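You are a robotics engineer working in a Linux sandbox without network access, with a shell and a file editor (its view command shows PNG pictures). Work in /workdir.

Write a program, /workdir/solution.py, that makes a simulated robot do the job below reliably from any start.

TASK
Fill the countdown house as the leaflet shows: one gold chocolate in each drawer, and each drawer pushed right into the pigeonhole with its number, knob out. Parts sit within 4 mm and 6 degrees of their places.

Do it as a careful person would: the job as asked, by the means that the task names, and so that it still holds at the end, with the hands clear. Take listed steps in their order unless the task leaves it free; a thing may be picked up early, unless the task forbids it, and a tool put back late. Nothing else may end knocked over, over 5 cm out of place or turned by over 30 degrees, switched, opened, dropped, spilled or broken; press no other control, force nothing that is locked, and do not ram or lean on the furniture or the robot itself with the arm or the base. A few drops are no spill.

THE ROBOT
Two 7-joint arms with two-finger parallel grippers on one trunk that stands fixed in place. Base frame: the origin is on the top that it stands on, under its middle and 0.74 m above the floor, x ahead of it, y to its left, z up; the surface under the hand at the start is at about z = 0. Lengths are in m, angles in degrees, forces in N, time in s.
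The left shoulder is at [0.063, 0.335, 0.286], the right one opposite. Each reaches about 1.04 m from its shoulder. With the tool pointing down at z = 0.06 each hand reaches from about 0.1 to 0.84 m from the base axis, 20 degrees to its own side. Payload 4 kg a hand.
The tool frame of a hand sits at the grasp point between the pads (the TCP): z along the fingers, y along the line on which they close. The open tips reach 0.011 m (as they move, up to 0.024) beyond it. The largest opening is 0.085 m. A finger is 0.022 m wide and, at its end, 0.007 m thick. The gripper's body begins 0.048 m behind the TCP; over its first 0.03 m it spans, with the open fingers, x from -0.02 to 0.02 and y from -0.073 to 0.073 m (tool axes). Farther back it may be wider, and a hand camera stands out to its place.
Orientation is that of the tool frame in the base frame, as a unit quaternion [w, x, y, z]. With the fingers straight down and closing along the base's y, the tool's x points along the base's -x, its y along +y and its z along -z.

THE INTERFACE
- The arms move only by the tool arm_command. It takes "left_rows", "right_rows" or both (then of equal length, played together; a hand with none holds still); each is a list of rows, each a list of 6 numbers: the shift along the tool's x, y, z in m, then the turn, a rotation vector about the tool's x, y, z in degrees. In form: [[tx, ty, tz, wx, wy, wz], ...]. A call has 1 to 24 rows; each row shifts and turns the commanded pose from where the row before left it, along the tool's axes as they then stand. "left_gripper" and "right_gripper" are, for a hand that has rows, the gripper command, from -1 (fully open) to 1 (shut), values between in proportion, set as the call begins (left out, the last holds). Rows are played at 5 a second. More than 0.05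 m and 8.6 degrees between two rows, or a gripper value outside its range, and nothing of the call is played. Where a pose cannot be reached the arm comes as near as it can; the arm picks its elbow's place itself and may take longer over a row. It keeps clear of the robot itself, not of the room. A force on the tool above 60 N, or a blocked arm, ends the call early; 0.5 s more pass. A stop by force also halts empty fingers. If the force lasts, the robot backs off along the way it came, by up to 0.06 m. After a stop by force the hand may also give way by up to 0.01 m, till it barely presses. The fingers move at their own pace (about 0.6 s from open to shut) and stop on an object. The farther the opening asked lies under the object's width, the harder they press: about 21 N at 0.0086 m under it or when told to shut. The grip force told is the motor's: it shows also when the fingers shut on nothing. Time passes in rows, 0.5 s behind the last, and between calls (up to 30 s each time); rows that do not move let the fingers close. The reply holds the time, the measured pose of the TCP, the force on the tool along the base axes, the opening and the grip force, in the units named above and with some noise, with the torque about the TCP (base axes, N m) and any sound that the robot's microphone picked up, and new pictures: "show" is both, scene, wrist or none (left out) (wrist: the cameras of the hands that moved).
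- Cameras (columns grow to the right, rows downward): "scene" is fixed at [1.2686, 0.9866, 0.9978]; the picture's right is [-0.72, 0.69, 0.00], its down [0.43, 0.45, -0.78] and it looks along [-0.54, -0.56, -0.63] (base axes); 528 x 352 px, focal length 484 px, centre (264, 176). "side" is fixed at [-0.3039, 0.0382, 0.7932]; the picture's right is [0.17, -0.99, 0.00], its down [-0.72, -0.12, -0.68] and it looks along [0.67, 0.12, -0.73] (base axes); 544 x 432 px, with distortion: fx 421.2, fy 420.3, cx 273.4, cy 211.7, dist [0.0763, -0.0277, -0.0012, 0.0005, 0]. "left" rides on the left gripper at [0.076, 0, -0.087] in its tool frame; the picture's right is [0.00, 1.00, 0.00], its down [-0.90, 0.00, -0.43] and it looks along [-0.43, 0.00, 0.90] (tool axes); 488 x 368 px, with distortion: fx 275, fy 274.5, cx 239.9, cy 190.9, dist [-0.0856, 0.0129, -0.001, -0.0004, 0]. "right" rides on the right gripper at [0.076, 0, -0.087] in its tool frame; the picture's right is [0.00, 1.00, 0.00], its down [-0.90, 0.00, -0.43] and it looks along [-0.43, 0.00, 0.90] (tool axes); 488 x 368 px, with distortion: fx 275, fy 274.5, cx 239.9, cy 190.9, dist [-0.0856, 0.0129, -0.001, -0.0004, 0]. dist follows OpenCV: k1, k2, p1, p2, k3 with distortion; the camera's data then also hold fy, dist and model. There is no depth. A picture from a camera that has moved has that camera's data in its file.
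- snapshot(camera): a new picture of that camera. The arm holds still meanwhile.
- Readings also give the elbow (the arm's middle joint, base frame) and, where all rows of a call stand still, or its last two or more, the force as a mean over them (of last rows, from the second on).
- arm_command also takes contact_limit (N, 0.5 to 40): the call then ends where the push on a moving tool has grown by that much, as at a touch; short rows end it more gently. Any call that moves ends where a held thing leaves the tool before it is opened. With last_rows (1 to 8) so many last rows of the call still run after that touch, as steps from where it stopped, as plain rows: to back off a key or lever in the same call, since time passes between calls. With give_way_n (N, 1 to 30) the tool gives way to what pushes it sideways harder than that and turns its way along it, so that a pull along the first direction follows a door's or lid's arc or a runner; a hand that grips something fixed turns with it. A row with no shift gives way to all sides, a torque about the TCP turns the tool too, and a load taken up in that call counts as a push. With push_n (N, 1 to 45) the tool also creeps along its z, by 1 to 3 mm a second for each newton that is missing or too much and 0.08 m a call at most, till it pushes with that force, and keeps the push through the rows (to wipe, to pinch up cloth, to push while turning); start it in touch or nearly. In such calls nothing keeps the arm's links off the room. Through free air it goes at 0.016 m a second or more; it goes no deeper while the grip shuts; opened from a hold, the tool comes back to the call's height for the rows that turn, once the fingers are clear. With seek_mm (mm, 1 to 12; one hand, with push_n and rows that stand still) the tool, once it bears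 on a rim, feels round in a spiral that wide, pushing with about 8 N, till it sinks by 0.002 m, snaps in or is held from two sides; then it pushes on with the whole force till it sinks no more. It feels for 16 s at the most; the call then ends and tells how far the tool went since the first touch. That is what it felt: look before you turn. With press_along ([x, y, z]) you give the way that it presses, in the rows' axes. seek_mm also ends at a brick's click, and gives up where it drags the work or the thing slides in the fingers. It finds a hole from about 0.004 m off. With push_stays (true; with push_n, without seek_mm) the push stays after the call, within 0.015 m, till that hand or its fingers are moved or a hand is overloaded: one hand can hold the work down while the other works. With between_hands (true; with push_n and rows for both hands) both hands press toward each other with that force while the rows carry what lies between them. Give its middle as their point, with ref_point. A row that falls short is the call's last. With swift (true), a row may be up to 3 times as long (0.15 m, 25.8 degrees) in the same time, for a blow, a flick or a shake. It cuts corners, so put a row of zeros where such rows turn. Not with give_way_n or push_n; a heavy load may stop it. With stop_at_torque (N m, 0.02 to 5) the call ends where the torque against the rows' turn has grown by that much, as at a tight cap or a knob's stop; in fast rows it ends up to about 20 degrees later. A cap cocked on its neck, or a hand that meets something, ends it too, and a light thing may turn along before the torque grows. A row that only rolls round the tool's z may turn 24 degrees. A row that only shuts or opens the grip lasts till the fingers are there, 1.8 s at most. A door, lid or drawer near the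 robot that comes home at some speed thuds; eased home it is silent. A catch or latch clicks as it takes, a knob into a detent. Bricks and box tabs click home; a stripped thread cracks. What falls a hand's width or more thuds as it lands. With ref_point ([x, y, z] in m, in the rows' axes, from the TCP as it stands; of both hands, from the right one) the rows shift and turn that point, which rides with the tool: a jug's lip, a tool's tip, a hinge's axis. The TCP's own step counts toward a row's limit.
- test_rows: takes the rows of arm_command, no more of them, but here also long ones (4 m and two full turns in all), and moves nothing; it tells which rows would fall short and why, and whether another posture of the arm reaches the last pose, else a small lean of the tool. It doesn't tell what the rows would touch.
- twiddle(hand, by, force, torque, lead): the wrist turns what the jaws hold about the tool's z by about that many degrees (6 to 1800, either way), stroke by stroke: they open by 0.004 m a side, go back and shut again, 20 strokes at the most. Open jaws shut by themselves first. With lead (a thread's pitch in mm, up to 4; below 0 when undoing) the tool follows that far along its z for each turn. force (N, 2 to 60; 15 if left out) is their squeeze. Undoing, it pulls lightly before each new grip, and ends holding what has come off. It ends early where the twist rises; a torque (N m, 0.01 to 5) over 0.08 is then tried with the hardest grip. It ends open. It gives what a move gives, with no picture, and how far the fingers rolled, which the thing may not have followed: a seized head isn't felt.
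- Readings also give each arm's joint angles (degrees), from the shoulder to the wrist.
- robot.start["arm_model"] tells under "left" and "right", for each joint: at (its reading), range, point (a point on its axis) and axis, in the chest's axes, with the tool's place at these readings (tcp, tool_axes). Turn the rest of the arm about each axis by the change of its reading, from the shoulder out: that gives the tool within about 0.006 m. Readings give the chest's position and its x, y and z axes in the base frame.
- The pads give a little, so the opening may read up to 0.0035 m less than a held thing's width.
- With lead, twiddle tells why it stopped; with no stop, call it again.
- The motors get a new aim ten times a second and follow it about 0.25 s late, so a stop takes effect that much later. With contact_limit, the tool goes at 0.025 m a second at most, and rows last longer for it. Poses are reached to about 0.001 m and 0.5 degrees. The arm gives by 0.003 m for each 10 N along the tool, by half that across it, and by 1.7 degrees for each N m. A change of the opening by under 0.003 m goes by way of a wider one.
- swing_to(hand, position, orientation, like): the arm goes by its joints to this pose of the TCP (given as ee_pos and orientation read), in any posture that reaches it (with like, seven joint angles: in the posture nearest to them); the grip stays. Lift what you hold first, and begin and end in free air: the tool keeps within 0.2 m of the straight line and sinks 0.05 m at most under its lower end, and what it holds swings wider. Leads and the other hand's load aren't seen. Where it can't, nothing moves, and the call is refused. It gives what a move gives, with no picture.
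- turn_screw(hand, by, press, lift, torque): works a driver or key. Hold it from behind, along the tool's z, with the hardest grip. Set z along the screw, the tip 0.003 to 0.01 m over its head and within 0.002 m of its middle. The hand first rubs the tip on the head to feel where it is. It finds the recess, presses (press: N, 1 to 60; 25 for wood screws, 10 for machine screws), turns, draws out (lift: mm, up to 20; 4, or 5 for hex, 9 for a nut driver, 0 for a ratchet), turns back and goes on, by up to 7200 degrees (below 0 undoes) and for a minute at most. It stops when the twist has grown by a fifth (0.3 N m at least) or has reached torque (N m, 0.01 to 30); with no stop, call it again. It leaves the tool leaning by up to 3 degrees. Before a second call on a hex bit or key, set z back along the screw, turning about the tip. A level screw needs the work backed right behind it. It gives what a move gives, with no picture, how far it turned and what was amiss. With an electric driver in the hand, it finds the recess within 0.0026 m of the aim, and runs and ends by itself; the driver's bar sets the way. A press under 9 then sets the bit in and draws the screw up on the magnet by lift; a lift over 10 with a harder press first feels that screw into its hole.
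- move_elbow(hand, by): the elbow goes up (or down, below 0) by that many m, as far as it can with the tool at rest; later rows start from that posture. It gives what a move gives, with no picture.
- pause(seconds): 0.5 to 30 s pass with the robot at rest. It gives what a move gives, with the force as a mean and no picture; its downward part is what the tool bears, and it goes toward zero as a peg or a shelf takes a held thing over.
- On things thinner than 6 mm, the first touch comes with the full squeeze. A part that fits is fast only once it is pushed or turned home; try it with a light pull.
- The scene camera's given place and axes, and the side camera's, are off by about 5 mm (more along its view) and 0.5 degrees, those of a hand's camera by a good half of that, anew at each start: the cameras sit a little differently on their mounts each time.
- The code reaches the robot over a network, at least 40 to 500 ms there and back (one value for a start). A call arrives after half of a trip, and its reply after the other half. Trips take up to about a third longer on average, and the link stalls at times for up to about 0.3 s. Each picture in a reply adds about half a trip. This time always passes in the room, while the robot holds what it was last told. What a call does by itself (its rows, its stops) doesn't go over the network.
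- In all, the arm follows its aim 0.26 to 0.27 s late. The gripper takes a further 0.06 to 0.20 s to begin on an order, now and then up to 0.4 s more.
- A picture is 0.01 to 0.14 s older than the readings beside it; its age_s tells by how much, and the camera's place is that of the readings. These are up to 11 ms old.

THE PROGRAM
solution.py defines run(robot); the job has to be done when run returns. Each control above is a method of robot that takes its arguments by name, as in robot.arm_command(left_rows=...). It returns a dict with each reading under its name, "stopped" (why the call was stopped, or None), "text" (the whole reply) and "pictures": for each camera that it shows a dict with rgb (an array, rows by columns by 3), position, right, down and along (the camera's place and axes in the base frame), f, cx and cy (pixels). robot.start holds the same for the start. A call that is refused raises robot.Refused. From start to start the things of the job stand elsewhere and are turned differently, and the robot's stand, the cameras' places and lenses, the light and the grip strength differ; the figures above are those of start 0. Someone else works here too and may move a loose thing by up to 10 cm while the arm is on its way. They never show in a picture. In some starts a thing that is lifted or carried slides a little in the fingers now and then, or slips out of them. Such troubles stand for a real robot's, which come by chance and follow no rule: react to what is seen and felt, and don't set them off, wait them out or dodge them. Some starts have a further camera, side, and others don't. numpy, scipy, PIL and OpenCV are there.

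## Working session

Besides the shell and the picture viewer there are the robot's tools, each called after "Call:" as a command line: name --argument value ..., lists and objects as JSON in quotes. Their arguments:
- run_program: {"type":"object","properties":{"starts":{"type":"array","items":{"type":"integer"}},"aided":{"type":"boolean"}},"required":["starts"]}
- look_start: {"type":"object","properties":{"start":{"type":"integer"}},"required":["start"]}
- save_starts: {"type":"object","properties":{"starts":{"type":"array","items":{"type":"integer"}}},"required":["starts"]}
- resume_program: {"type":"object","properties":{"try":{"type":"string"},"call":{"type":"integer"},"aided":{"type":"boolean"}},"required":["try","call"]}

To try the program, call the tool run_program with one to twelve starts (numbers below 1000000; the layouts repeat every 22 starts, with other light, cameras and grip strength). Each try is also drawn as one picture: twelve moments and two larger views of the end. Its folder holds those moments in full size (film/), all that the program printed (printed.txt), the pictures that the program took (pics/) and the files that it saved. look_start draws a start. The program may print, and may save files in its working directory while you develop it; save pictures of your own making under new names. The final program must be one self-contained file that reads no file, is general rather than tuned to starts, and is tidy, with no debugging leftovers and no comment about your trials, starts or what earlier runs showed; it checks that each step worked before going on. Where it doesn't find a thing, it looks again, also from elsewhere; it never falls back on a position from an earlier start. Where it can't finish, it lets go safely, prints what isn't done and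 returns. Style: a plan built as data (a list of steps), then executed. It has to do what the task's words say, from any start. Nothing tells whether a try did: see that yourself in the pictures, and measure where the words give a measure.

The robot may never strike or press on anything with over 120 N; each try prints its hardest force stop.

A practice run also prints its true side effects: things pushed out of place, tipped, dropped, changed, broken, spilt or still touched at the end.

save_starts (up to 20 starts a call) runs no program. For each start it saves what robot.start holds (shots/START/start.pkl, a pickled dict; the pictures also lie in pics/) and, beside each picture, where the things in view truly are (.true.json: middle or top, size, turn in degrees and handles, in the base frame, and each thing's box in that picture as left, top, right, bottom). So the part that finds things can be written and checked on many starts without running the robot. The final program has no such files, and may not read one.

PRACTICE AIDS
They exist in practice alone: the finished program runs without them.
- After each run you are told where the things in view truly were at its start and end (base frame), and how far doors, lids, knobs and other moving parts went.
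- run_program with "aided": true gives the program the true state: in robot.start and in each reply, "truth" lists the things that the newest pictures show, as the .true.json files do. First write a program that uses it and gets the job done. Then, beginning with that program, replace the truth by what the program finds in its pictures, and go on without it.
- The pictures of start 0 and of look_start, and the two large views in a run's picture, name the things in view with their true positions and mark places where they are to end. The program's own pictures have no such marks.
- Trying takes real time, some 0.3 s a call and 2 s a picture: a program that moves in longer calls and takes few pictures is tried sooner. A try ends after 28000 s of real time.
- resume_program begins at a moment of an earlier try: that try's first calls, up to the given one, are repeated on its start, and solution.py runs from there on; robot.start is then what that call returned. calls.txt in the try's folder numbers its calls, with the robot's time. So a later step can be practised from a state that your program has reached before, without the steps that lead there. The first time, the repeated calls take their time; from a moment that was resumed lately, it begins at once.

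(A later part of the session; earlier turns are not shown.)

```bash
cd /workdir; cat src/p4_world.py src/p5_arms.py
```

```text
# ---------------------------------------------------------------- what is known of the table

TABLE = boxes(((-2000, 2000), (-2000, 2000), (-500, 0)))
CELL, CELLS, CORNER = 0.01, (130, 170), np.array([-0.2, -0.85, 0])
CELL_PLACES = CORNER + CELL * np.argwhere(np.ones(CELLS + (1,)))
CENTRED = 2.8 * MM          # how far from the middle of its drawer a chocolate may be left
SHIFTED = 3.4 * MM          # and how far from there it may slide while the drawer is carried


class Setback(Exception):
    """A step did not work out; it is tried anew after another look."""


class Known(dict):
    """What is known of each thing; to need what isn't known is a setback."""

    def __missing__(self, name):
        raise Setback(f"{name} has been lost from sight")


def shape_of(name):
    return SHAPES[name.split()[0]]


def upright(pose):
    return pose[2, 2] > 0.98


class World:
    """Where the things were last seen, and which parts of the table are bare."""

    def __init__(self):
        self.poses = Known()        # of the things that stand on the table
        self.blur = {}              # how far off each of these poses may be
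        self.filled = Known()       # the contents of each filled drawer
        self.staged = {}            # where each drawer was found to have room to be worked at
        self.housed = {}            # how many millimetres each drawer in the house stands out
        self.fallen = set()         # the drawers that may lie tipped
        self.numbers = itertools.count()
        self.top = np.zeros(CELLS, bool)        # where the table's top has ever shown
        self.bare = np.zeros(CELLS, bool)       # where it showed when last looked at

    def chocolates(self):
        return [name for name in self.poses if name.startswith("chocolate")]

    def good_chocolates(self):
        return [name for name in self.chocolates() if upright(self.poses[name])]

    def off_centre(self, colour):
        """The chocolate's offset from the middle of its drawer, in the drawer's axes."""
        return (self.filled[colour].pose - CHOCOLATE_PLACE)[:3, 3]

    def centred(self, colour):
        return colour in self.filled and np.linalg.norm(self.off_centre(colour)) <= CENTRED

    def forget(self, name):
        self.poses.pop(name, None)

    @contextmanager
    def supposing(self, name, pose):
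        poses = self.poses
        self.poses = Known({**poses, name: pose})
        yield
        self.poses = poses

    def hole(self, colour):
        return self.poses["house"] @ pigeonhole(colour)

    def solids(self, *spared):
        poses = dict(self.poses)
        if "house" in poses:
            poses.update({colour: in_hole(self.hole(colour), out) for colour, out in self.housed.items()})
        return sum((shape_of(name).blocks.at(pose) for name, pose in poses.items()
                    if name not in spared), NOTHING)

    def is_bare(self, points):
        cells = np.rint((points - CORNER)[:, :2] / CELL).astype(int)
        return self.bare[tuple(np.clip(cells, 0, np.subtract(CELLS, 1)).T)].all()

    def over_table(self, pose):
        """Whether a thing is at this table, and not among the things of a neighbouring one."""
        return (np.linalg.norm(CELL_PLACES[self.top.ravel()] - pose[:3, 3], axis=1) < 0.09).sum() >= 8

    def blur_of(self, view, pose):
        return max(view.doubt, 1 / view.scale(pose[:3, 3]))

    def note(self, name, pose, blur):
        """Take a pose unless a sharper picture has shown the thing at that same place."""
        if name in self.poses and blur > 1.5 * self.blur[name]:
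            if np.linalg.norm(apply(pose - self.poses[name], shape_of(name).middle)) < 3 * blur + 3 * MM:
                return
        self.poses[name], self.blur[name] = pose, blur
        if upright(pose) and blur < 0.7 * MM:
            self.fallen.discard(name)

    def observe(self, view, hiders=NOTHING, held=None):
        cells = np.flatnonzero(view.shows(CELL_PLACES))
        table = view.read(view.paint("table"), view.project(CELL_PLACES[cells])) > 0
        self.top.flat[cells[table]] = True
        for name in ("house", "leaflet") + COLOURS:
            if name not in self.housed and name != held:
                self.follow(view, name, hiders + self.solids(name))
        for colour in COLOURS:
            if colour in self.poses and upright(self.poses[colour]):
                self.follow_contents(view, colour, hiders + self.solids(colour))
        self.follow_chocolates(view, hiders + self.solids(*self.chocolates()))
        if not view.doubt:
            seen = ~(hiders + self.solids()).grown(0.004).hide(CELL_PLACES[cells], view.eye)
            self.bare.flat[cells[seen]] = table[seen]

    def follow(self, view, name, hiders):
        """Bring a thing's pose up to date, or forget it where its place is seen to be empty."""
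        known, share = self.poses.get(name), 0
        if known is not None:
            share = Sighting(view, SHAPES[name], known, 1.5, hiders).share
        if share >= 0.6 and upright(known):
            blur = self.blur_of(view, known)
            turns = (0,)
            if blur < 0.8 * self.blur[name] and self.blur[name] > (1 if name in COLOURS else 4) * MM:
                turns = (0, 90, 180, 270) if name in COLOURS else (0, 180)
            find = find_again(view, name, known, hiders, turns)
            if find.holds(0.8 if name in self.fallen else 0.55, 0.55):
                return self.note(name, find.pose, blur)
        if name in COLOURS:
            find = find_drawer(view, name, UPRIGHT + TIPPED_DRAWER * (name in self.fallen), hiders)
        else:
            find = find_landmark(view, name, hiders) if known is None or share > 0.8 else None
        if find and self.over_table(find.pose) and (known is None or share > 0.8 or find.support > 0.75):
            self.note(name, find.pose, self.blur_of(view, find.pose))
        elif share > 0.8 and not view.doubt:
            self.forget(name)

    def follow_contents(self, view, colour, hiders):
        pose = self.poses[colour]
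        if self.blur_of(view, pose) < 1.3 * MM and Find(view, SHAPES[colour], pose, hiders).holds(0.5):
            contents = Contents(view, pose, hiders)
            if contents.full and contents.doubt < 1.5 * self.filled.get(colour, contents).doubt:
                self.filled[colour] = contents
            elif contents.empty:
                self.filled.pop(colour, None)

    def follow_chocolates(self, view, hiders):
        unseen = self.chocolates()
        for pose in filter(self.over_table, find_chocolates(view, hiders)):
            same = [name for name in unseen if apart(pose, self.poses[name])[0] < 0.021]
            name, *doubles = same or [f"chocolate {next(self.numbers)}"]
            unseen = [other for other in unseen if other not in same]
            for double in doubles:
                self.forget(double)
            self.note(name, pose, self.blur_of(view, pose))
        for name in unseen if not view.doubt else ():
            find = Find(view, CHOCOLATE, self.poses[name], hiders)
            if find.share > 0.9 and find.paint < 0.4:
                self.forget(name)


# ---------------------------------------------------------------- the arms

SAFE_HEIGHT = 0.34          # of the tool point, for a swing above all things
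JOINT_MARGINS = 9, 5        # what is kept clear of the joints' limits, as a rule and at need
STRAIGHT = 13               # the bend at which an elbow counts as stretched out
WRIST = 0.31                # from the wrist's middle to the tool point
MAST = rod((0, 0, 0), (-0.16, 0, 1.0), 0.03) + boxes(((-60, 70), (-75, 75), (0, 130)))


def pointing(azimuth, tilt=0.0):
    """The tool with its camera toward an azimuth and its fingers tilted that way from down."""
    return turn(z=azimuth) @ turn(x=180) @ turn(y=tilt)


def looking(target, azimuth, tilt, distance):
    """The tool pose that has a target in the middle of the picture's part above the fingers."""
    spot = apply(CAMERA, unit(np.array([0, -0.25, 1])) * distance)
    return shift(*target) @ pointing(azimuth, tilt) @ shift(*-spot)


@dataclass
class Leg:
    """A stretch of the tool's way, and what the hand and its load must keep clear of on it."""

    poses: list
    opening: float
    obstacles: Blocks
    margin: float = 2 * MM
    load: Blocks = NOTHING

    def gap(self):
        steps = self.poses[:1] + between(self.poses, 0.015)
        hand = fingers(self.opening) + HAND_BODY.grown(5 * MM)
        return min(hand.at(steps).gap(self.obstacles + TABLE),
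                   self.load.at(steps).gap(self.obstacles)) - self.margin


class Arm:
    """The model of an arm, to try out moves before they are made."""

    def __init__(self, start, side):
        model = start["arm_model"][side]
        chest = shift(*start["chest position"])
        chest[:3, :3] = np.transpose(start["chest axes"])
        self.zero, self.range = np.array(model["at"]), np.array(model["range"], float)
        self.range[3, 0] = STRAIGHT
        self.points = apply(chest, model["point"])
        self.axes = unit(np.array(model["axis"]) @ chest[:3, :3].T)
        self.tool = chest @ shift(*model["tcp"])
        self.tool[:3, :3] = chest[:3, :3] @ Rotation.from_matrix(
            np.transpose(model["tool_axes"])).as_matrix()
        self.twists = np.zeros((7, 4, 4))
        self.twists[:, :3, :3] = np.cross(np.eye(3), self.axes[:, None])
        self.twists[:, :3, 3] = np.cross(self.points, self.axes)
        self.shoulder, elbow, wrist = self.points[[1, 3, 5]]
        upper, fore = unit(elbow - self.shoulder), unit(wrist - elbow)
        self.rods = {2: rod(self.shoulder + 0.16 * upper, elbow + 0.05 * upper, 0.05),
                     4: rod(elbow, wrist + 0.04 * fore, 0.045),
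                     5: rod(wrist, apply(self.tool, (0, 0, -0.17)), 0.042)}
        self.column = post(48, 340).at(shift(*self.points[0, :2]))
        self.span = np.linalg.norm(np.diff(self.points[[1, 3, 5]], axis=0), axis=1)
        self.margin = JOINT_MARGINS[0]
        self.set_park(0)

    def set_park(self, azimuth):
        """Where the hand waits, high above the table, and the posture for that."""
        self.park = on_table(*self.shoulder[:2], azimuth) @ shift(0.34 + abs(azimuth) * 0.002, 0, 0.45)
        self.park = self.park @ pointing(0)
        self.parked = next(self.postures(self.park))

    def frames(self, posture):
        """How each link has moved from where the model shows it."""
        angles = np.radians(posture - self.zero)[:, None, None]
        turns = (np.eye(4) + self.twists * np.sin(angles)
                 + self.twists @ self.twists * (1 - np.cos(angles)))
        return np.array(list(itertools.accumulate(turns, np.matmul)))

    def links(self, postures):
        frames = np.array([self.frames(posture) for posture in postures])
        return sum((link.at(frames[:, joint]) for joint, link in self.rods.items()), NOTHING)

    def body(self, posture):
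        hand = (HAND_BODY + fingers(0.085)).at(self.frames(posture)[6] @ self.tool)
        return self.links([posture]) + hand

    def reach(self, pose, posture, swivel=None):
        """The posture for a pose that is nearest to the given one; `swivel` sets the elbow aside."""
        aside = unit(np.cross(UP, apply(pose, (0, 0, -WRIST)) - self.shoulder))
        for _ in range(40):
            frames = self.frames(posture)
            tool = frames[6] @ self.tool
            axes = (frames[:, :3, :3] @ self.axes[..., None])[..., 0]
            points = (frames[:, :3, :3] @ self.points[..., None])[..., 0] + frames[:, :3, 3]
            twist = cv2.Rodrigues(pose[:3, :3] @ tool[:3, :3].T)[0][:, 0]
            error = np.r_[pose[:3, 3] - tool[:3, 3], 0.3 * twist]
            slopes = np.c_[np.cross(axes, tool[:3, 3] - points), 0.3 * axes].T
            if swivel is not None:
                error = np.r_[error, swivel - (points[3] - self.shoulder) @ aside]
                lever = np.cross(axes, points[3] - points) @ aside
                slopes = np.vstack([slopes, lever * (np.arange(7) < 3)])
            if np.linalg.norm(error) < 0.5 * MM:
                return posture
            change = np.degrees(slopes.T @ np.linalg.solve(
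                slopes @ slopes.T + 3e-4 * np.eye(len(error)), error))
            posture = posture + change * min(1, 25 / np.abs(change).max())
        return None

    def allows(self, posture, margin=None):
        margin = self.margin if margin is None else margin
        return posture is not None and ((self.range[:, 0] + margin < posture).all()
                                        and (posture < self.range[:, 1] - margin).all())

    def postures(self, pose):
        """Postures with the elbow up that reach a pose, the plainest first."""
        wrist = apply(pose, (0, 0, -WRIST)) - self.shoulder
        bend = (wrist @ wrist - self.span @ self.span) / (2 * self.span.prod())
        if not np.cos(np.radians(self.range[3, 1] - self.margin)) < bend < 1:
            return
        ahead = np.cross(self.axes[1], UP)
        azimuth = np.degrees(np.arctan2(wrist[1], wrist[0]) - np.arctan2(ahead[1], ahead[0]))
        seed = np.array([wrap(self.zero[0] + azimuth * self.axes[0, 2]), 25, 0, 80, 0, 70, 0])
        for flip in (False, True):
            for swivel in (0, 0.07, -0.07, 0.14, -0.14, 0.21, -0.21):
                posture = self.reach(pose, seed, swivel)
                if posture is not None and flip:
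                    other = posture * (1, 1, 1, 1, 1, -1, 1) + (0, 0, 0, 0, 180, 0, 180)
                    posture = self.reach(pose, other, swivel)
                if posture is not None and self.allows(wrap(posture)):
                    yield wrap(posture)

    def follow(self, poses, posture, obstacles, margin=None):
        """Whether the arm gets through these poses, within its joints' ranges and clear of things."""
        path = [posture]
        for pose in between(poses):
            path.append(self.reach(pose, path[-1]))
            if not self.allows(path[-1], margin) or np.abs(path[-1] - path[-2]).max() > 25:
                return False
        upper = self.rods[2].at([inverse(frames[6] @ self.tool) @ frames[2]
                                 for frames in map(self.frames, path)])
        return min(self.links(path).gap(obstacles + TABLE), upper.gap(HAND_BODY)) > 0.008

    def aloft(self, pose):
        """The pose set upright, raised above all things and at a distance that suits the arm."""
        top = turn(*unit(np.cross(UP, pose[:3, 2])) * tilt_of(-pose[:3, 2])) @ pose
        outward = (apply(pose, (0, 0, -WRIST)) - self.shoulder) * (1, 1, 0)
        top[:3, 3] = self.shoulder + unit(outward) * np.clip(np.linalg.norm(outward), 0.27, 0.55)
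        top[2, 3] = SAFE_HEIGHT
        return top


class Hand:
    """Commands and readings of one hand. `reading` is shared with the other hand."""

    def __init__(self, robot, reading, side):
        self.robot, self.reading, self.side = robot, reading, side
        self.arm = Arm(robot.start, side)
        self.mount = None           # of its camera, once that is calibrated
        self.carry = None           # what it is carrying
        self.trail = []             # the poses it has gone through with that

    @property
    def pose(self):
        w, x, y, z = self.reading[f"{self.side}_orientation"]
        pose = shift(*self.reading[f"{self.side}_ee_pos"])
        pose[:3, :3] = Rotation.from_quat([x, y, z, w]).as_matrix()
        return pose

    @property
    def posture(self):
        return np.array(self.reading[f"{self.side}_joint angles"], float)

    @property
    def opening(self):
        return self.reading[f"{self.side}_opening"]

    @property
    def squeeze(self):
        return self.reading[f"{self.side}_grip_force"]

    def holds(self, grip):
        return -0.004 < self.opening - grip.width < 0.003 and self.squeeze > 2

    def call(self, control, **arguments):
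        try:
            self.reading.update(control(**arguments))
        except self.robot.Refused as refusal:
            raise Setback(f"a move was refused: {refusal}") from None
        return self.reading.get("stopped")

    def play(self, rows, opening=None, touch=None, press=None):
        """Play rows, and two still ones to let the arm settle."""
        arguments = {f"{self.side}_rows": rows + [[0.0] * 6] * 2, "contact_limit": touch, "push_n": press}
        if opening is not None:
            arguments[f"{self.side}_gripper"] = float(np.clip(1 - opening / 0.0425, -1, 1))
        return self.call(self.robot.arm_command,
                         **{name: value for name, value in arguments.items() if value is not None})

    def grip(self, opening):
        self.play([], opening)

    def glide(self, poses, stride=0.04, **manner):
        """Go through poses on straight lines; tells why the move stopped early, if it did."""
        steps = [self.pose] + between([self.pose] + poses, stride)
        rows = [np.r_[(inverse(a) @ b)[:3, 3], turn_between(a, b)].tolist()
                for a, b in zip(steps, steps[1:])]
        for first in range(0, len(rows), 22):
            if stopped := self.play(rows[first:first + 22], **manner):
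                self.trail += steps[:np.argmin([apart(step, self.pose)[0] for step in steps])]
                return stopped
        self.trail += steps
        return None

    def move(self, *poses, **manner):
        self.arrived(poses[-1], self.glide(list(poses), **manner))

    def swing(self, pose, posture):
        """Swing by the joints; the robot may need more than one go to find a way."""
        x, y, z, w = Rotation.from_matrix(pose[:3, :3]).as_quat().tolist()
        for _ in range(3):
            with suppress(self.robot.Refused):
                self.reading.update(self.robot.swing_to(
                    hand=self.side, position=pose[:3, 3].tolist(), orientation=[w, x, y, z],
                    like=posture.tolist()))
                return self.arrived(pose, self.reading["stopped"])
        raise Setback(f"the {self.side} arm finds no way to swing")

    def arrived(self, pose, stopped):
        distance, angle = apart(self.pose, pose)
        if stopped or distance > 10 * MM or angle > 3:
            raise Setback(stopped.split(";")[0] if stopped else f"the {self.side} hand fell short")

    def view(self):
        self.call(self.robot.snapshot, camera=self.side)
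        return View(self.reading["pictures"][self.side],
                    np.eye(4) if self.mount is None else self.mount, self.opening)
```

```bash
cd /workdir; cat src/p6_station.py src/p7_plans.py
```

```text
# ---------------------------------------------------------------- the robot at its table

class Station:
    """The two hands and what they know: looking around, and getting to places safely."""

    def __init__(self, robot):
        self.robot, self.world = robot, World()
        reading = dict(robot.start)
        self.hands = [Hand(robot, reading, side) for side in HANDS]
        self.busy = None            # the hand that moved last

    def other(self, hand):
        return self.hands[hand is self.hands[0]]

    def backward(self):
        """The way toward the wall that the house and the leaflet turn their backs on."""
        return unit(sum((pose[:3, 1] for name, pose in self.world.poses.items()
                         if name in ("house", "leaflet")), np.zeros(3)))

    def choose_parks(self):
        """Let each hand wait away from the other where the room is open on its side."""
        x, y, _ = -self.backward()
        for hand, limits in zip(self.hands, ((0, 70), (-70, 0))):
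            hand.arm.set_park(np.clip(np.degrees(np.arctan2(y, x)), *limits))

    def fixtures(self, hand):
        """What a hand must avoid besides the things: the robot itself and the room behind them."""
        idle, back = self.other(hand).arm, self.backward()
        blocks = MAST + hand.arm.column + idle.column + idle.body(idle.parked).grown(0.015)
        if back.any():
            limit = max(arm.shoulder @ back for arm in (hand.arm, idle)) + 0.16
            frame = shift(*back * limit) @ turn(z=np.degrees(np.arctan2(back[1], back[0])))
            blocks += boxes(((0, 500), (-1500, 1500), (0, 1500)), frame=frame)
        return blocks

    def room(self, hand, *spared):
        return self.world.solids(*spared) + self.fixtures(hand)

    def posture_through(self, hand, legs, room):
        """A posture at the first pose of these legs from which the arm gets through all of them."""
        poses = [pose for leg in legs for pose in leg.poses]
        return next((posture for posture in hand.arm.postures(poses[0])
                     if hand.arm.follow(poses, posture, room)), None)

    def robot_blocks(self, *spared):
        return sum((hand.arm.column + (NOTHING if hand in spared else hand.arm.body(hand.posture))
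                    for hand in self.hands), MAST)

    def rise(self, hand):
        """Draw a hand out from among the things, by the way with the most room that the arm can go."""
        room, untried = self.room(hand), list(range(5))
        while hand.pose[2, 3] < SAFE_HEIGHT - 0.02:
            pose = hand.pose
            inward = shift(*unit((hand.arm.shoulder - pose[:3, 3]) * (1, 1, 0)) * 0.04)
            ways = [[pose, clear, hand.arm.aloft(clear)] for clear in (
                pose, pose @ shift(z=-0.04), raised(pose, 0.05), raised(pose, 0.15),
                inward @ raised(pose, 0.06))]

            def merit(index):
                gap = Leg(between(ways[index], 0.015)[1:], hand.opening, room).gap()
                return gap > 0, hand.arm.follow(ways[index], hand.posture, NOTHING, 0), round(gap, 2)

            if not untried:
                raise Setback(f"the {hand.side} hand can't be drawn clear")
            untried.remove(best := max(untried, key=merit))
            hand.glide(ways[best][1:])

    def park(self, hand):
        if apart(hand.pose, hand.arm.park)[0] > 0.01:
            self.rise(hand)
            hand.swing(hand.arm.park, hand.arm.parked)

    def swing(self, hand, pose, posture):
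        self.park(self.other(hand))
        self.rise(hand)
        self.busy = hand
        hand.swing(pose, posture)

    def look(self, hand, held=None, load=NOTHING):
        view = hand.view()
        view.hiders = self.robot_blocks(hand) + load
        self.world.observe(view, view.hiders, held)
        return view

    def visit(self, hand, poses):
        """Take a picture from the first of these poses that the hand can get to."""
        room = self.room(hand)
        for pose in poses:
            top = hand.arm.aloft(pose) if pose[2, 3] < SAFE_HEIGHT else pose
            leg = Leg([top, pose], hand.opening, room, 0.025)
            posture = self.posture_through(hand, [leg], room) if leg.gap() >= 0 else None
            if posture is not None:
                self.swing(hand, top, posture)
                if top is not pose:
                    hand.move(pose)
                return self.look(hand)
        return None

    def look_at(self, target, distance=0.45, aside=0):
        """Look down on a place with the nearer hand."""
        for hand in sorted(self.hands, key=lambda hand: np.linalg.norm(hand.arm.shoulder - target)):
            x, y, _ = target - hand.arm.shoulder
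            ahead = np.degrees(np.arctan2(y, x)) + aside
            view = self.visit(hand, (looking(target, ahead + angle, tilt, distance)
                                     for angle in (0, 40, -40) for tilt in (12, 25, 0, -15, 38)))
            if view:
                return view
        return None

    def sightings(self, hand, target, distance, azimuths):
        """Look at a place from several sides; which things each picture shows, and where."""
        world, seen = self.world, []
        for azimuth in azimuths:
            known = dict(world.poses)
            view = self.visit(hand, (looking(target, azimuth + angle, tilt, distance)
                                     for angle in (0, 25, -25, 45) for tilt in (15, 30, 0, -15)))
            for name, pose in {**known, **world.poses}.items() if view else ():
                hiders = view.hiders + world.solids(name)
                if name in COLOURS + ("house",) and Find(view, SHAPES[name], pose, hiders).share > 0.5:
                    find = find_unplaced(view, SHAPES[name], find_again(view, name, pose, hiders).pose, hiders)
                    if find.holds(0.65, 0.5):
                        seen.append((view, name, find.pose, hiders))
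        return seen

    def calibrate(self, hand):
        """Find where a hand's camera sits, from pictures of the same things from all round and close by."""
        house, shoulder = self.world.poses["house"], hand.arm.shoulder
        target = apply(house, (0, -0.1, 0.05))
        outward = (target - shoulder) * (1, 1, 0)
        target = target - unit(outward) * max(np.linalg.norm(outward) - 0.46, 0)
        seen = self.sightings(hand, target, 0.36, yaw_of(house) + np.array([90, 0, 270, 180]))
        if len({id(view) for view, *_ in seen}) < 2:
            raise Setback(f"too little was seen to calibrate the {hand.side} camera")
        hand.mount = calibrate(seen)
        drawers = [apply(pose, DRAWER.middle) for name, pose in self.world.poses.items() if name in COLOURS]
        if drawers:
            target = min(drawers, key=lambda middle: np.linalg.norm(middle - shoulder))
            x, y, _ = target - shoulder
            azimuths = np.degrees(np.arctan2(y, x)) + np.array([0, 120])
            hand.mount = calibrate(seen + self.sightings(hand, target, 0.2, azimuths))


# ---------------------------------------------------------------- carrying things

@dataclass
class Grip:
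    """A hold on a thing: the tool's pose in the thing's frame, and the opening there."""

    tool: np.ndarray
    width: float
    play: float             # how much wider the fingers come
    squeeze: float          # how much narrower they are told to shut
    slack: float            # how much wider they draw back
    cost: float = 0.0

    @classmethod
    def at(cls, tips, attitude, width, *rest):
        return cls(shift(*tips) @ attitude @ shift(z=-fingertip(width)), width, *rest)

    def approach(self, pose):
        """The tool's poses on its way to a thing: to look, close by, and round it."""
        grasp = pose @ self.tool
        hover = grasp @ shift(z=-0.062)
        return [raised(hover, max(0, 0.092 - hover[2, 3])), grasp @ shift(z=-0.028), grasp]


@dataclass
class Carry:
    """How a hand takes a thing to a goal. `ending` leads from a pose for a look to that goal."""

    hand: Hand
    name: str
    grip: Grip
    ending: list
    height: float = 0.0
    detour: tuple = (0, 0, 0)
    posture: np.ndarray = None
    start: np.ndarray = None

    def way(self, start):
        lifted, lead = raised(start, self.height), self.ending[0]
        over = raised(lead, self.height - shape_of(self.name).lowest(lead))
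        return [lifted, shift(*self.detour) @ blend(lifted, over, 0.5), over, lead]

    @property
    def kind(self):
        return self.name, self.hand.side, tuple(self.grip.tool.round(1).flat)


# Heights of a carry, and detours away from the house's front.
CARRY_WAYS = [(0.02, 0), (0.02, 0.06), (0.02, -0.05), (0.02, 0.12), (0.056, 0), (0.056, 0.08),
              (0.056, -0.06), (0.056, 0.16), (0.1, 0), (0.1, 0.16), (0.16, 0), (0.28, 0)]
# Holds on the knob for sliding a drawer in: the camera's side, the hand's tilt, its roll round the
# knob, and how many millimetres the drawer still stands out where the hand would meet the house.
SLIDES = [(90, tilt, roll, out) for roll in (0, 12, -12, 20, -20)
          for tilt, out in ((55, 0), (47, 0), (41, 12), (35, 20))]
STRAINED_SLIDES = [(270, -25, 0, 10), (270, -20, 0, 20), (270, -17, 0, 26)]
TIPPING = 22                # millimetres out of its pigeonhole from which a drawer may droop
# For righting a tipped thing: how far the hand leans when it grips, and how far it then turns.
RIGHTINGS = [(40, 90), (25, 85), (10, 72), (0, 58)]
FILL_TILTS = (0, 14, -14, 26, -26)
RELEASE = 13.5 * MM         # how high above a drawer's floor the fingertips let a chocolate go


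def at_knob(azimuth, tilt, roll, reach, sink):
    """Fingertips whose foremost edge is so far before the drawer and lowest edge so far under the knob's axis."""
    slant, axis = np.radians(abs(tilt)), shift(z=15 * MM) @ turn(y=roll)
    tips = np.array([0, -reach - 11 * np.cos(slant), 11 * np.sin(slant) - sink]) * MM
    return apply(axis, tips), turn(y=roll) @ pointing(azimuth, tilt)


def knob_grip(azimuth, tilt, roll):
    tips, attitude = at_knob(azimuth, tilt, roll, 1, 10 - abs(roll) / 6)
    return Grip.at(tips, attitude, KNOB_WIDTH, (20 - abs(roll) / 2) * MM, 0.014, 0.008)


def knob_push(azimuth, tilt, roll):
    """Shut fingers with their leading edge on the end of the knob."""
    tips, attitude = at_knob(azimuth, tilt, roll, 18, 4 + 19 * np.sin(np.radians(abs(tilt))))
    return Grip.at(tips, attitude, 0.0, 0.0, 0.0, 0.0)


def drawer_grips():
    """Holds from above: across the drawer, along it, or on one of its walls."""
    holds = [((0, y, 20), 90, DRAWER_WIDTH, abs(y - 28) / 10) for y in (28, 18, 39)]
    holds += [((0, 28.5, 26), 0, DRAWER_LENGTH, 1.5), ((0, 55.5, 25), 0, 0.003, 5)]
    holds += [((x, 28.5, 25), 90, 0.003, 4) for x in (-23.5, 23.5)]
    for (tips, azimuth, width, cost), flip, tilt in itertools.product(
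            holds, (0, 180), (0, 18, -18, 33, -33)):
        yield Grip.at(np.multiply(tips, MM), pointing(azimuth + flip, tilt), width, 0.011, 0.009,
                      0.008, cost + abs(tilt) / 15)


def chocolate_grip(attitude, tips=(0, 0, 7 * MM)):
    """A light hold: a firm one would crack the chocolate."""
    return Grip.at(tips, attitude, 0.0227, 0.017, 0.0032, 0.0)


def dome_grip(offset, side, tilt):
    """Fingertips astride a chocolate that lies so far from its place, in the frame of that place."""
    room = INSIDE - 14 * MM - np.abs(offset[:2])
    axis = room.argmax()
    width = np.clip(2 * room[axis], 0, 0.018)
    limits = INSIDE - 12 * MM
    limits[axis] -= 2 * MM + width / 2
    tips = np.r_[np.clip(offset[:2], -limits, limits), CHOCOLATE.height_at(width)]
    return Grip.at(tips, pointing(side + 90 * (axis == 0), tilt), width, 0, 0, 0)


def righting_grip(name, attitude):
    """A hold on a tipped thing, with the tool's attitude given in the thing's frame."""
    if name not in COLOURS:
        return chocolate_grip(attitude, UP * 7 * MM + attitude[:3, 2] * 3 * MM)
    width = DRAWER_WIDTH if abs(attitude[0, 1]) > 0.7 else DRAWER_LENGTH
    return Grip.at(DRAWER.middle - attitude[:3, 2] * 11 * MM, attitude, width, 0.013, 0.009, 0.013)


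def descent(goal, grip, high):
    """The way down to a goal, from a pose where the camera sees it past the fingers."""
    back = -unit((goal @ grip.tool)[:3, 0] * (1, 1, 0)) * 0.055
    return [shift(*back) @ raised(goal, high), raised(goal, high), goal]


class Planner(Station):
    """Chooses hands, holds and ways, by trying them out on the models."""

    def __init__(self, robot):
        super().__init__(robot)
        self.strained, self.failures = False, Counter()

    def planned(self, plan, trouble):
        """What `plan` gives with the plain holds and ample joint margins, or else with any."""
        for self.strained, margin in zip((False, True), JOINT_MARGINS):
            for hand in self.hands:
                hand.arm.margin = margin
            if (result := plan()) is not None:
                return result
        raise Setback(trouble)

    @staticmethod
    def serves(hand, pose, grip, room):
        """Whether a hand can hold a thing at this pose at all."""
        return (Leg([pose @ grip.tool], grip.width, room, 0.5 * MM).gap() >= 0
                and next(hand.arm.postures(pose @ grip.tool), None) is not None)

    def rehearse(self, carry, start=None):
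        """The carry with a way and a posture that do for all of it, or None."""
        hand, grip, blocks = carry.hand, carry.grip, shape_of(carry.name).blocks
        start = self.world.poses[carry.name] if start is None else start
        room, load = self.room(hand, carry.name), blocks.at(inverse(grip.tool))
        if not all(self.serves(hand, pose, grip, room) for pose in (start, carry.ending[-1])):
            return None
        approach, retreat = grip.approach(start), grip.approach(carry.ending[-1])[::-1]
        taking = [Leg([hand.arm.aloft(approach[0]), approach[0]], grip.width + grip.play, room, 0.008),
                  Leg(approach, grip.width + grip.play, room)]
        leaving = [Leg([pose @ grip.tool for pose in carry.ending], grip.width, room, 0),
                   Leg(retreat + [hand.arm.aloft(retreat[-1])], grip.width + grip.slack, room, 0)]
        if any(leg.gap() < 0 for leg in taking[::-1] + leaving):
            return None
        for height, detour in CARRY_WAYS:
            carry = replace(carry, height=height, detour=-detour * self.world.poses["house"][:3, 1])
            way = [pose @ grip.tool for pose in carry.way(start)]
            moving = [Leg([approach[-1], way[0]], grip.width, room, -0.5 * MM, load),
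                      Leg(way, grip.width, room + TABLE, 0.007, load)]
            if all(leg.gap() >= 0 for leg in moving):
                carry.posture = self.posture_through(hand, taking + moving + leaving, room)
                return None if carry.posture is None else carry
        return None

    def first(self, carries, start=None):
        """The first of these carries that works near the table and hasn't kept failing, or else any."""
        others = []
        for carry in filter(None, (self.rehearse(carry, start) for carry in carries)):
            if carry.height <= 0.1 and self.failures[carry.kind] < 2:
                return carry
            others.append(carry)
        return min(others, key=lambda carry: self.failures[carry.kind], default=None)

    def hands_for(self, pose):
        return sorted(self.hands, key=lambda hand: np.linalg.norm(hand.arm.shoulder - pose[:3, 3]))

    def busy_first(self):
        return sorted(self.hands, key=lambda hand: hand is not self.busy)

    def slides(self, colour):
        hole = self.world.hole(colour)
        return [Carry(hand, colour, knob_grip(azimuth, tilt, roll),
                      [in_hole(hole, 68, 3.5), in_hole(hole, out, 1.5)])
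                for azimuth, tilt, roll, out in SLIDES + self.strained * STRAINED_SLIDES
                for hand in self.hands_for(hole)]

    def first_touch(self, choices, spared):
        """The first (hand, hold, way) that works, with a posture if the hand has to swing there."""
        for hand, grip, way in choices:
            room = self.room(hand, spared)
            if (apart(hand.pose, way[0])[0] < 0.1
                    and Leg([hand.pose] + way, grip.width, room, -MM).gap() >= 0
                    and hand.arm.follow([hand.pose] + way, hand.posture, room)):
                return hand, grip, way, None
            leg = Leg([hand.arm.aloft(way[0])] + way, grip.width, room, -MM)
            if leg.gap() >= 0 and (posture := self.posture_through(hand, [leg], room)) is not None:
                return hand, grip, way, posture
        return None

    def plan_push(self, colour):
        hole, out = self.world.hole(colour), self.world.housed[colour]
        places = [in_hole(hole, out + 25, 25), in_hole(hole, out + 10, -5 * (out > TIPPING)), hole]
        grips = [knob_push(*hold) for *hold, _ in SLIDES + STRAINED_SLIDES]
        return self.first_touch(
            ((hand, grip, [place @ grip.tool for place in places]) for hand in self.busy_first()
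             for grip in sorted(grips, key=lambda grip: apart(hole @ grip.tool, hand.pose)[1])), colour)

    def plan_centring(self, colour):
        """Fingertips on the dome of a chocolate in its drawer, as far apart as the walls allow."""
        place, offset = self.world.poses[colour] @ CHOCOLATE_PLACE, self.world.off_centre(colour)
        choices = []
        for tilt, hand in itertools.product(FILL_TILTS, self.busy_first()):
            grips = [dome_grip(offset, side, tilt) for side in (0, 180)]
            choices += [(hand, grip, [pose @ grip.tool for pose in descent(place, grip, 0.042)])
                        for grip in sorted(grips, key=lambda grip: apart(place @ grip.tool, hand.pose)[1])]
        return self.first_touch(choices, colour)

    def plan_fill(self, colour, drawer):
        world, ways = self.world, []
        place, walls = shift(*(drawer @ CHOCOLATE_PLACE)[:3, 3]), DRAWER.blocks.at(drawer)
        with world.supposing(colour, drawer):
            for hand, tilt, side in itertools.product(self.hands, FILL_TILTS, (0, 180)):
                grip = chocolate_grip(pointing(yaw_of(drawer) + side, tilt))
                goal = next(goal for goal in (raised(place, RELEASE + up * MM) for up in range(-7, 40))
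                            if fingers(grip.width).at(goal @ grip.tool).gap(walls) > 0.8 * MM)
                ending = descent(goal, grip, 0.054 - goal[2, 3])
                if self.serves(hand, ending[-1], grip, self.room(hand)):
                    ways.append((hand, tilt, yaw_of(drawer) + side, ending))

            def cost(choice):
                name, spin, (hand, tilt, _, _) = choice
                return (abs(tilt) / 4 + abs(spin) / 40 + 8 * apart(world.poses[name], drawer)[0]
                        + 2 * (hand is not self.busy))

            choices = itertools.product(world.good_chocolates(), (0, 40, -40, 80, -80, 120, -120), ways)
            return self.first(Carry(hand, name, chocolate_grip(pointing(azimuth - spin, tilt)),
                                    [pose @ turn(z=spin) for pose in ending])
                              for name, spin, (hand, tilt, azimuth, ending) in sorted(choices, key=cost))

    def effort(self, colour, pose, slides):
        """How far and high things must be carried to fill a drawer that stands so and slide it in."""
        world, slide = self.world, self.first(slides, pose)
        if slide:
            effort = apart(pose, world.hole(colour))[0] + 3 * slide.height
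        else:
            effort = 1.5 if self.strained and not world.centred(colour) else np.inf
        if effort == np.inf or world.centred(colour):
            return effort
        if colour in world.filled:
            with world.supposing(colour, pose):
                return effort + (self.plan_centring(colour) is None)
        fill = self.plan_fill(colour, pose)
        return effort + 3 * fill.height if fill else np.inf

    def spots(self, name):
        """Bare places in front of the house, the handiest for a drawer first."""
        house, hole = self.world.poses["house"], pigeonhole(name) if name in COLOURS else np.eye(4)
        spots = itertools.product(np.arange(-0.3, 0.31, 0.03), np.arange(-0.17, -0.38, -0.02),
                                  (0, 35, -35, 70, -70))
        others = self.world.solids(name)
        for spot in sorted(spots, key=lambda spot: np.hypot(spot[0] - hole[0, 3], spot[1] + 0.2)
                           + abs(spot[2]) * MM):
            pose = house @ on_table(*spot)
            if (self.world.is_bare(grid(range(-35, 36, 10), range(-35, 76, 10), (0,), pose))
                    and DRAWER.blocks.at(pose).gap(others) > 0.025):
                yield pose

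    def plan_staging(self, colour, fetched):
        """A carry that takes a drawer to where the rest takes less effort; False if it may stay."""
        start = self.world.poses[colour]
        slides = [carry for carry in self.slides(colour) if all(
            self.serves(carry.hand, pose, carry.grip, self.room(carry.hand, colour))
            for pose in carry.ending)]
        effort = self.effort(colour, start, slides)
        if effort < (0.9 if fetched else 0.42):
            return False
        hole = self.world.hole(colour)
        goals = (pose for pose in itertools.islice(self.spots(colour), 200)
                 if apart(pose, hole)[0] < effort - 0.27 and self.effort(colour, pose, slides) < effort - 0.15)
        goal = None
        for goal in itertools.islice(goals, 4):
            if carry := self.plan_fetch(colour, goal):
                return carry
        if effort < np.inf:
            return False
        if goal is not None:
            return self.plan_hop(colour, goal)
        return self.plan_freeing() if self.strained and colour not in self.world.filled else None

    def plan_freeing(self):
        """A carry that takes a chocolate out of a tight corner, to a bare place on the table."""
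        places = [pose[:3, 3] for pose in itertools.islice(self.spots("chocolate"), 0, 120, 30)]

        def carries():
            for tilt, place, spin, name, azimuth, hand in itertools.product(
                    (0, 20, -20, 36, -36), places, (0, 70, -70), self.world.good_chocolates(),
                    range(0, 360, 30), self.hands):
                if np.linalg.norm(place - self.world.poses[name][:3, 3]) > 0.05:
                    goal = shift(*place) @ turn(z=spin)
                    grip = chocolate_grip(pointing(azimuth, tilt), UP * (7 + abs(tilt) / 12) * MM)
                    yield Carry(hand, name, grip, [raised(goal, 0.02), goal])

        return self.first(carries())

    def plan_hop(self, colour, goal):
        """A carry that takes a drawer part of the way to a goal, for a new hold there."""
        start = self.world.poses[colour]
        nearer = [pose for pose in self.spots(colour) if apart(pose, goal)[0] < apart(start, goal)[0] - 0.1]
        nearer.sort(key=lambda pose: np.dot(apart(pose, start), (1, 0.002)))
        return next(filter(None, (self.plan_fetch(colour, pose) for pose in nearer[:24:3])), None)

    def plan_fetch(self, colour, goal):
        start, others = self.world.poses[colour], self.world.solids(colour)

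        def cost(grip):
            gap = Leg(grip.approach(start)[1:], grip.width + grip.play, others).gap()
            return grip.cost + max(0, 0.005 - gap) / MM

        return self.first(Carry(hand, colour, grip, descent(goal, grip, 0.056))
                          for grip in sorted(drawer_grips(), key=cost)
                          for hand in self.hands_for(start))

    def plan_righting(self, name):
        """A carry that turns a tipped thing upright, or so far that it falls the rest of the way."""
        shape, start = shape_of(name), self.world.poses[name]
        middle, up = apply(start, shape.middle), start[:3, 2]
        axis = unit(np.cross(up, UP)) if up[2] > -0.95 else start[:3, 0]
        azimuth = np.degrees(np.arctan2(axis[1], axis[0]))
        spots = {tuple(apply(pose, DRAWER.middle)[:2].round(1)): apply(pose, DRAWER.middle) * (1, 1, 0)
                 for pose in self.spots(name)}
        places = [np.r_[middle[:2], shape.lowest(start)]]
        places += sorted(spots.values(), key=lambda place: np.linalg.norm(place - middle))[:6]

        def carries():
            for (lean, angle), place, yaw, side, hand in itertools.product(
                    RIGHTINGS, places, (0, 50, -50, 100, -100), (90, -90), self.hands_for(start)):
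                attitude = inverse(start) @ turn(*-axis * lean) @ pointing(azimuth + side)
                grip = righting_grip(name, shift(*-attitude[:3, 3]) @ attitude)
                goal = spun(spun(start, shape.middle, angle, axis), shape.middle, yaw)
                goal = shape.resting(shift(*place - middle) @ goal, place[2])
                lowest = fingers(grip.width).at(goal @ grip.tool).corners()[..., 2].min()
                goal = raised(goal, max(0, place[2] + 2 * MM - lowest))
                yield Carry(hand, name, grip, [raised(goal, 0.02), goal])

        return self.first(carries())
```

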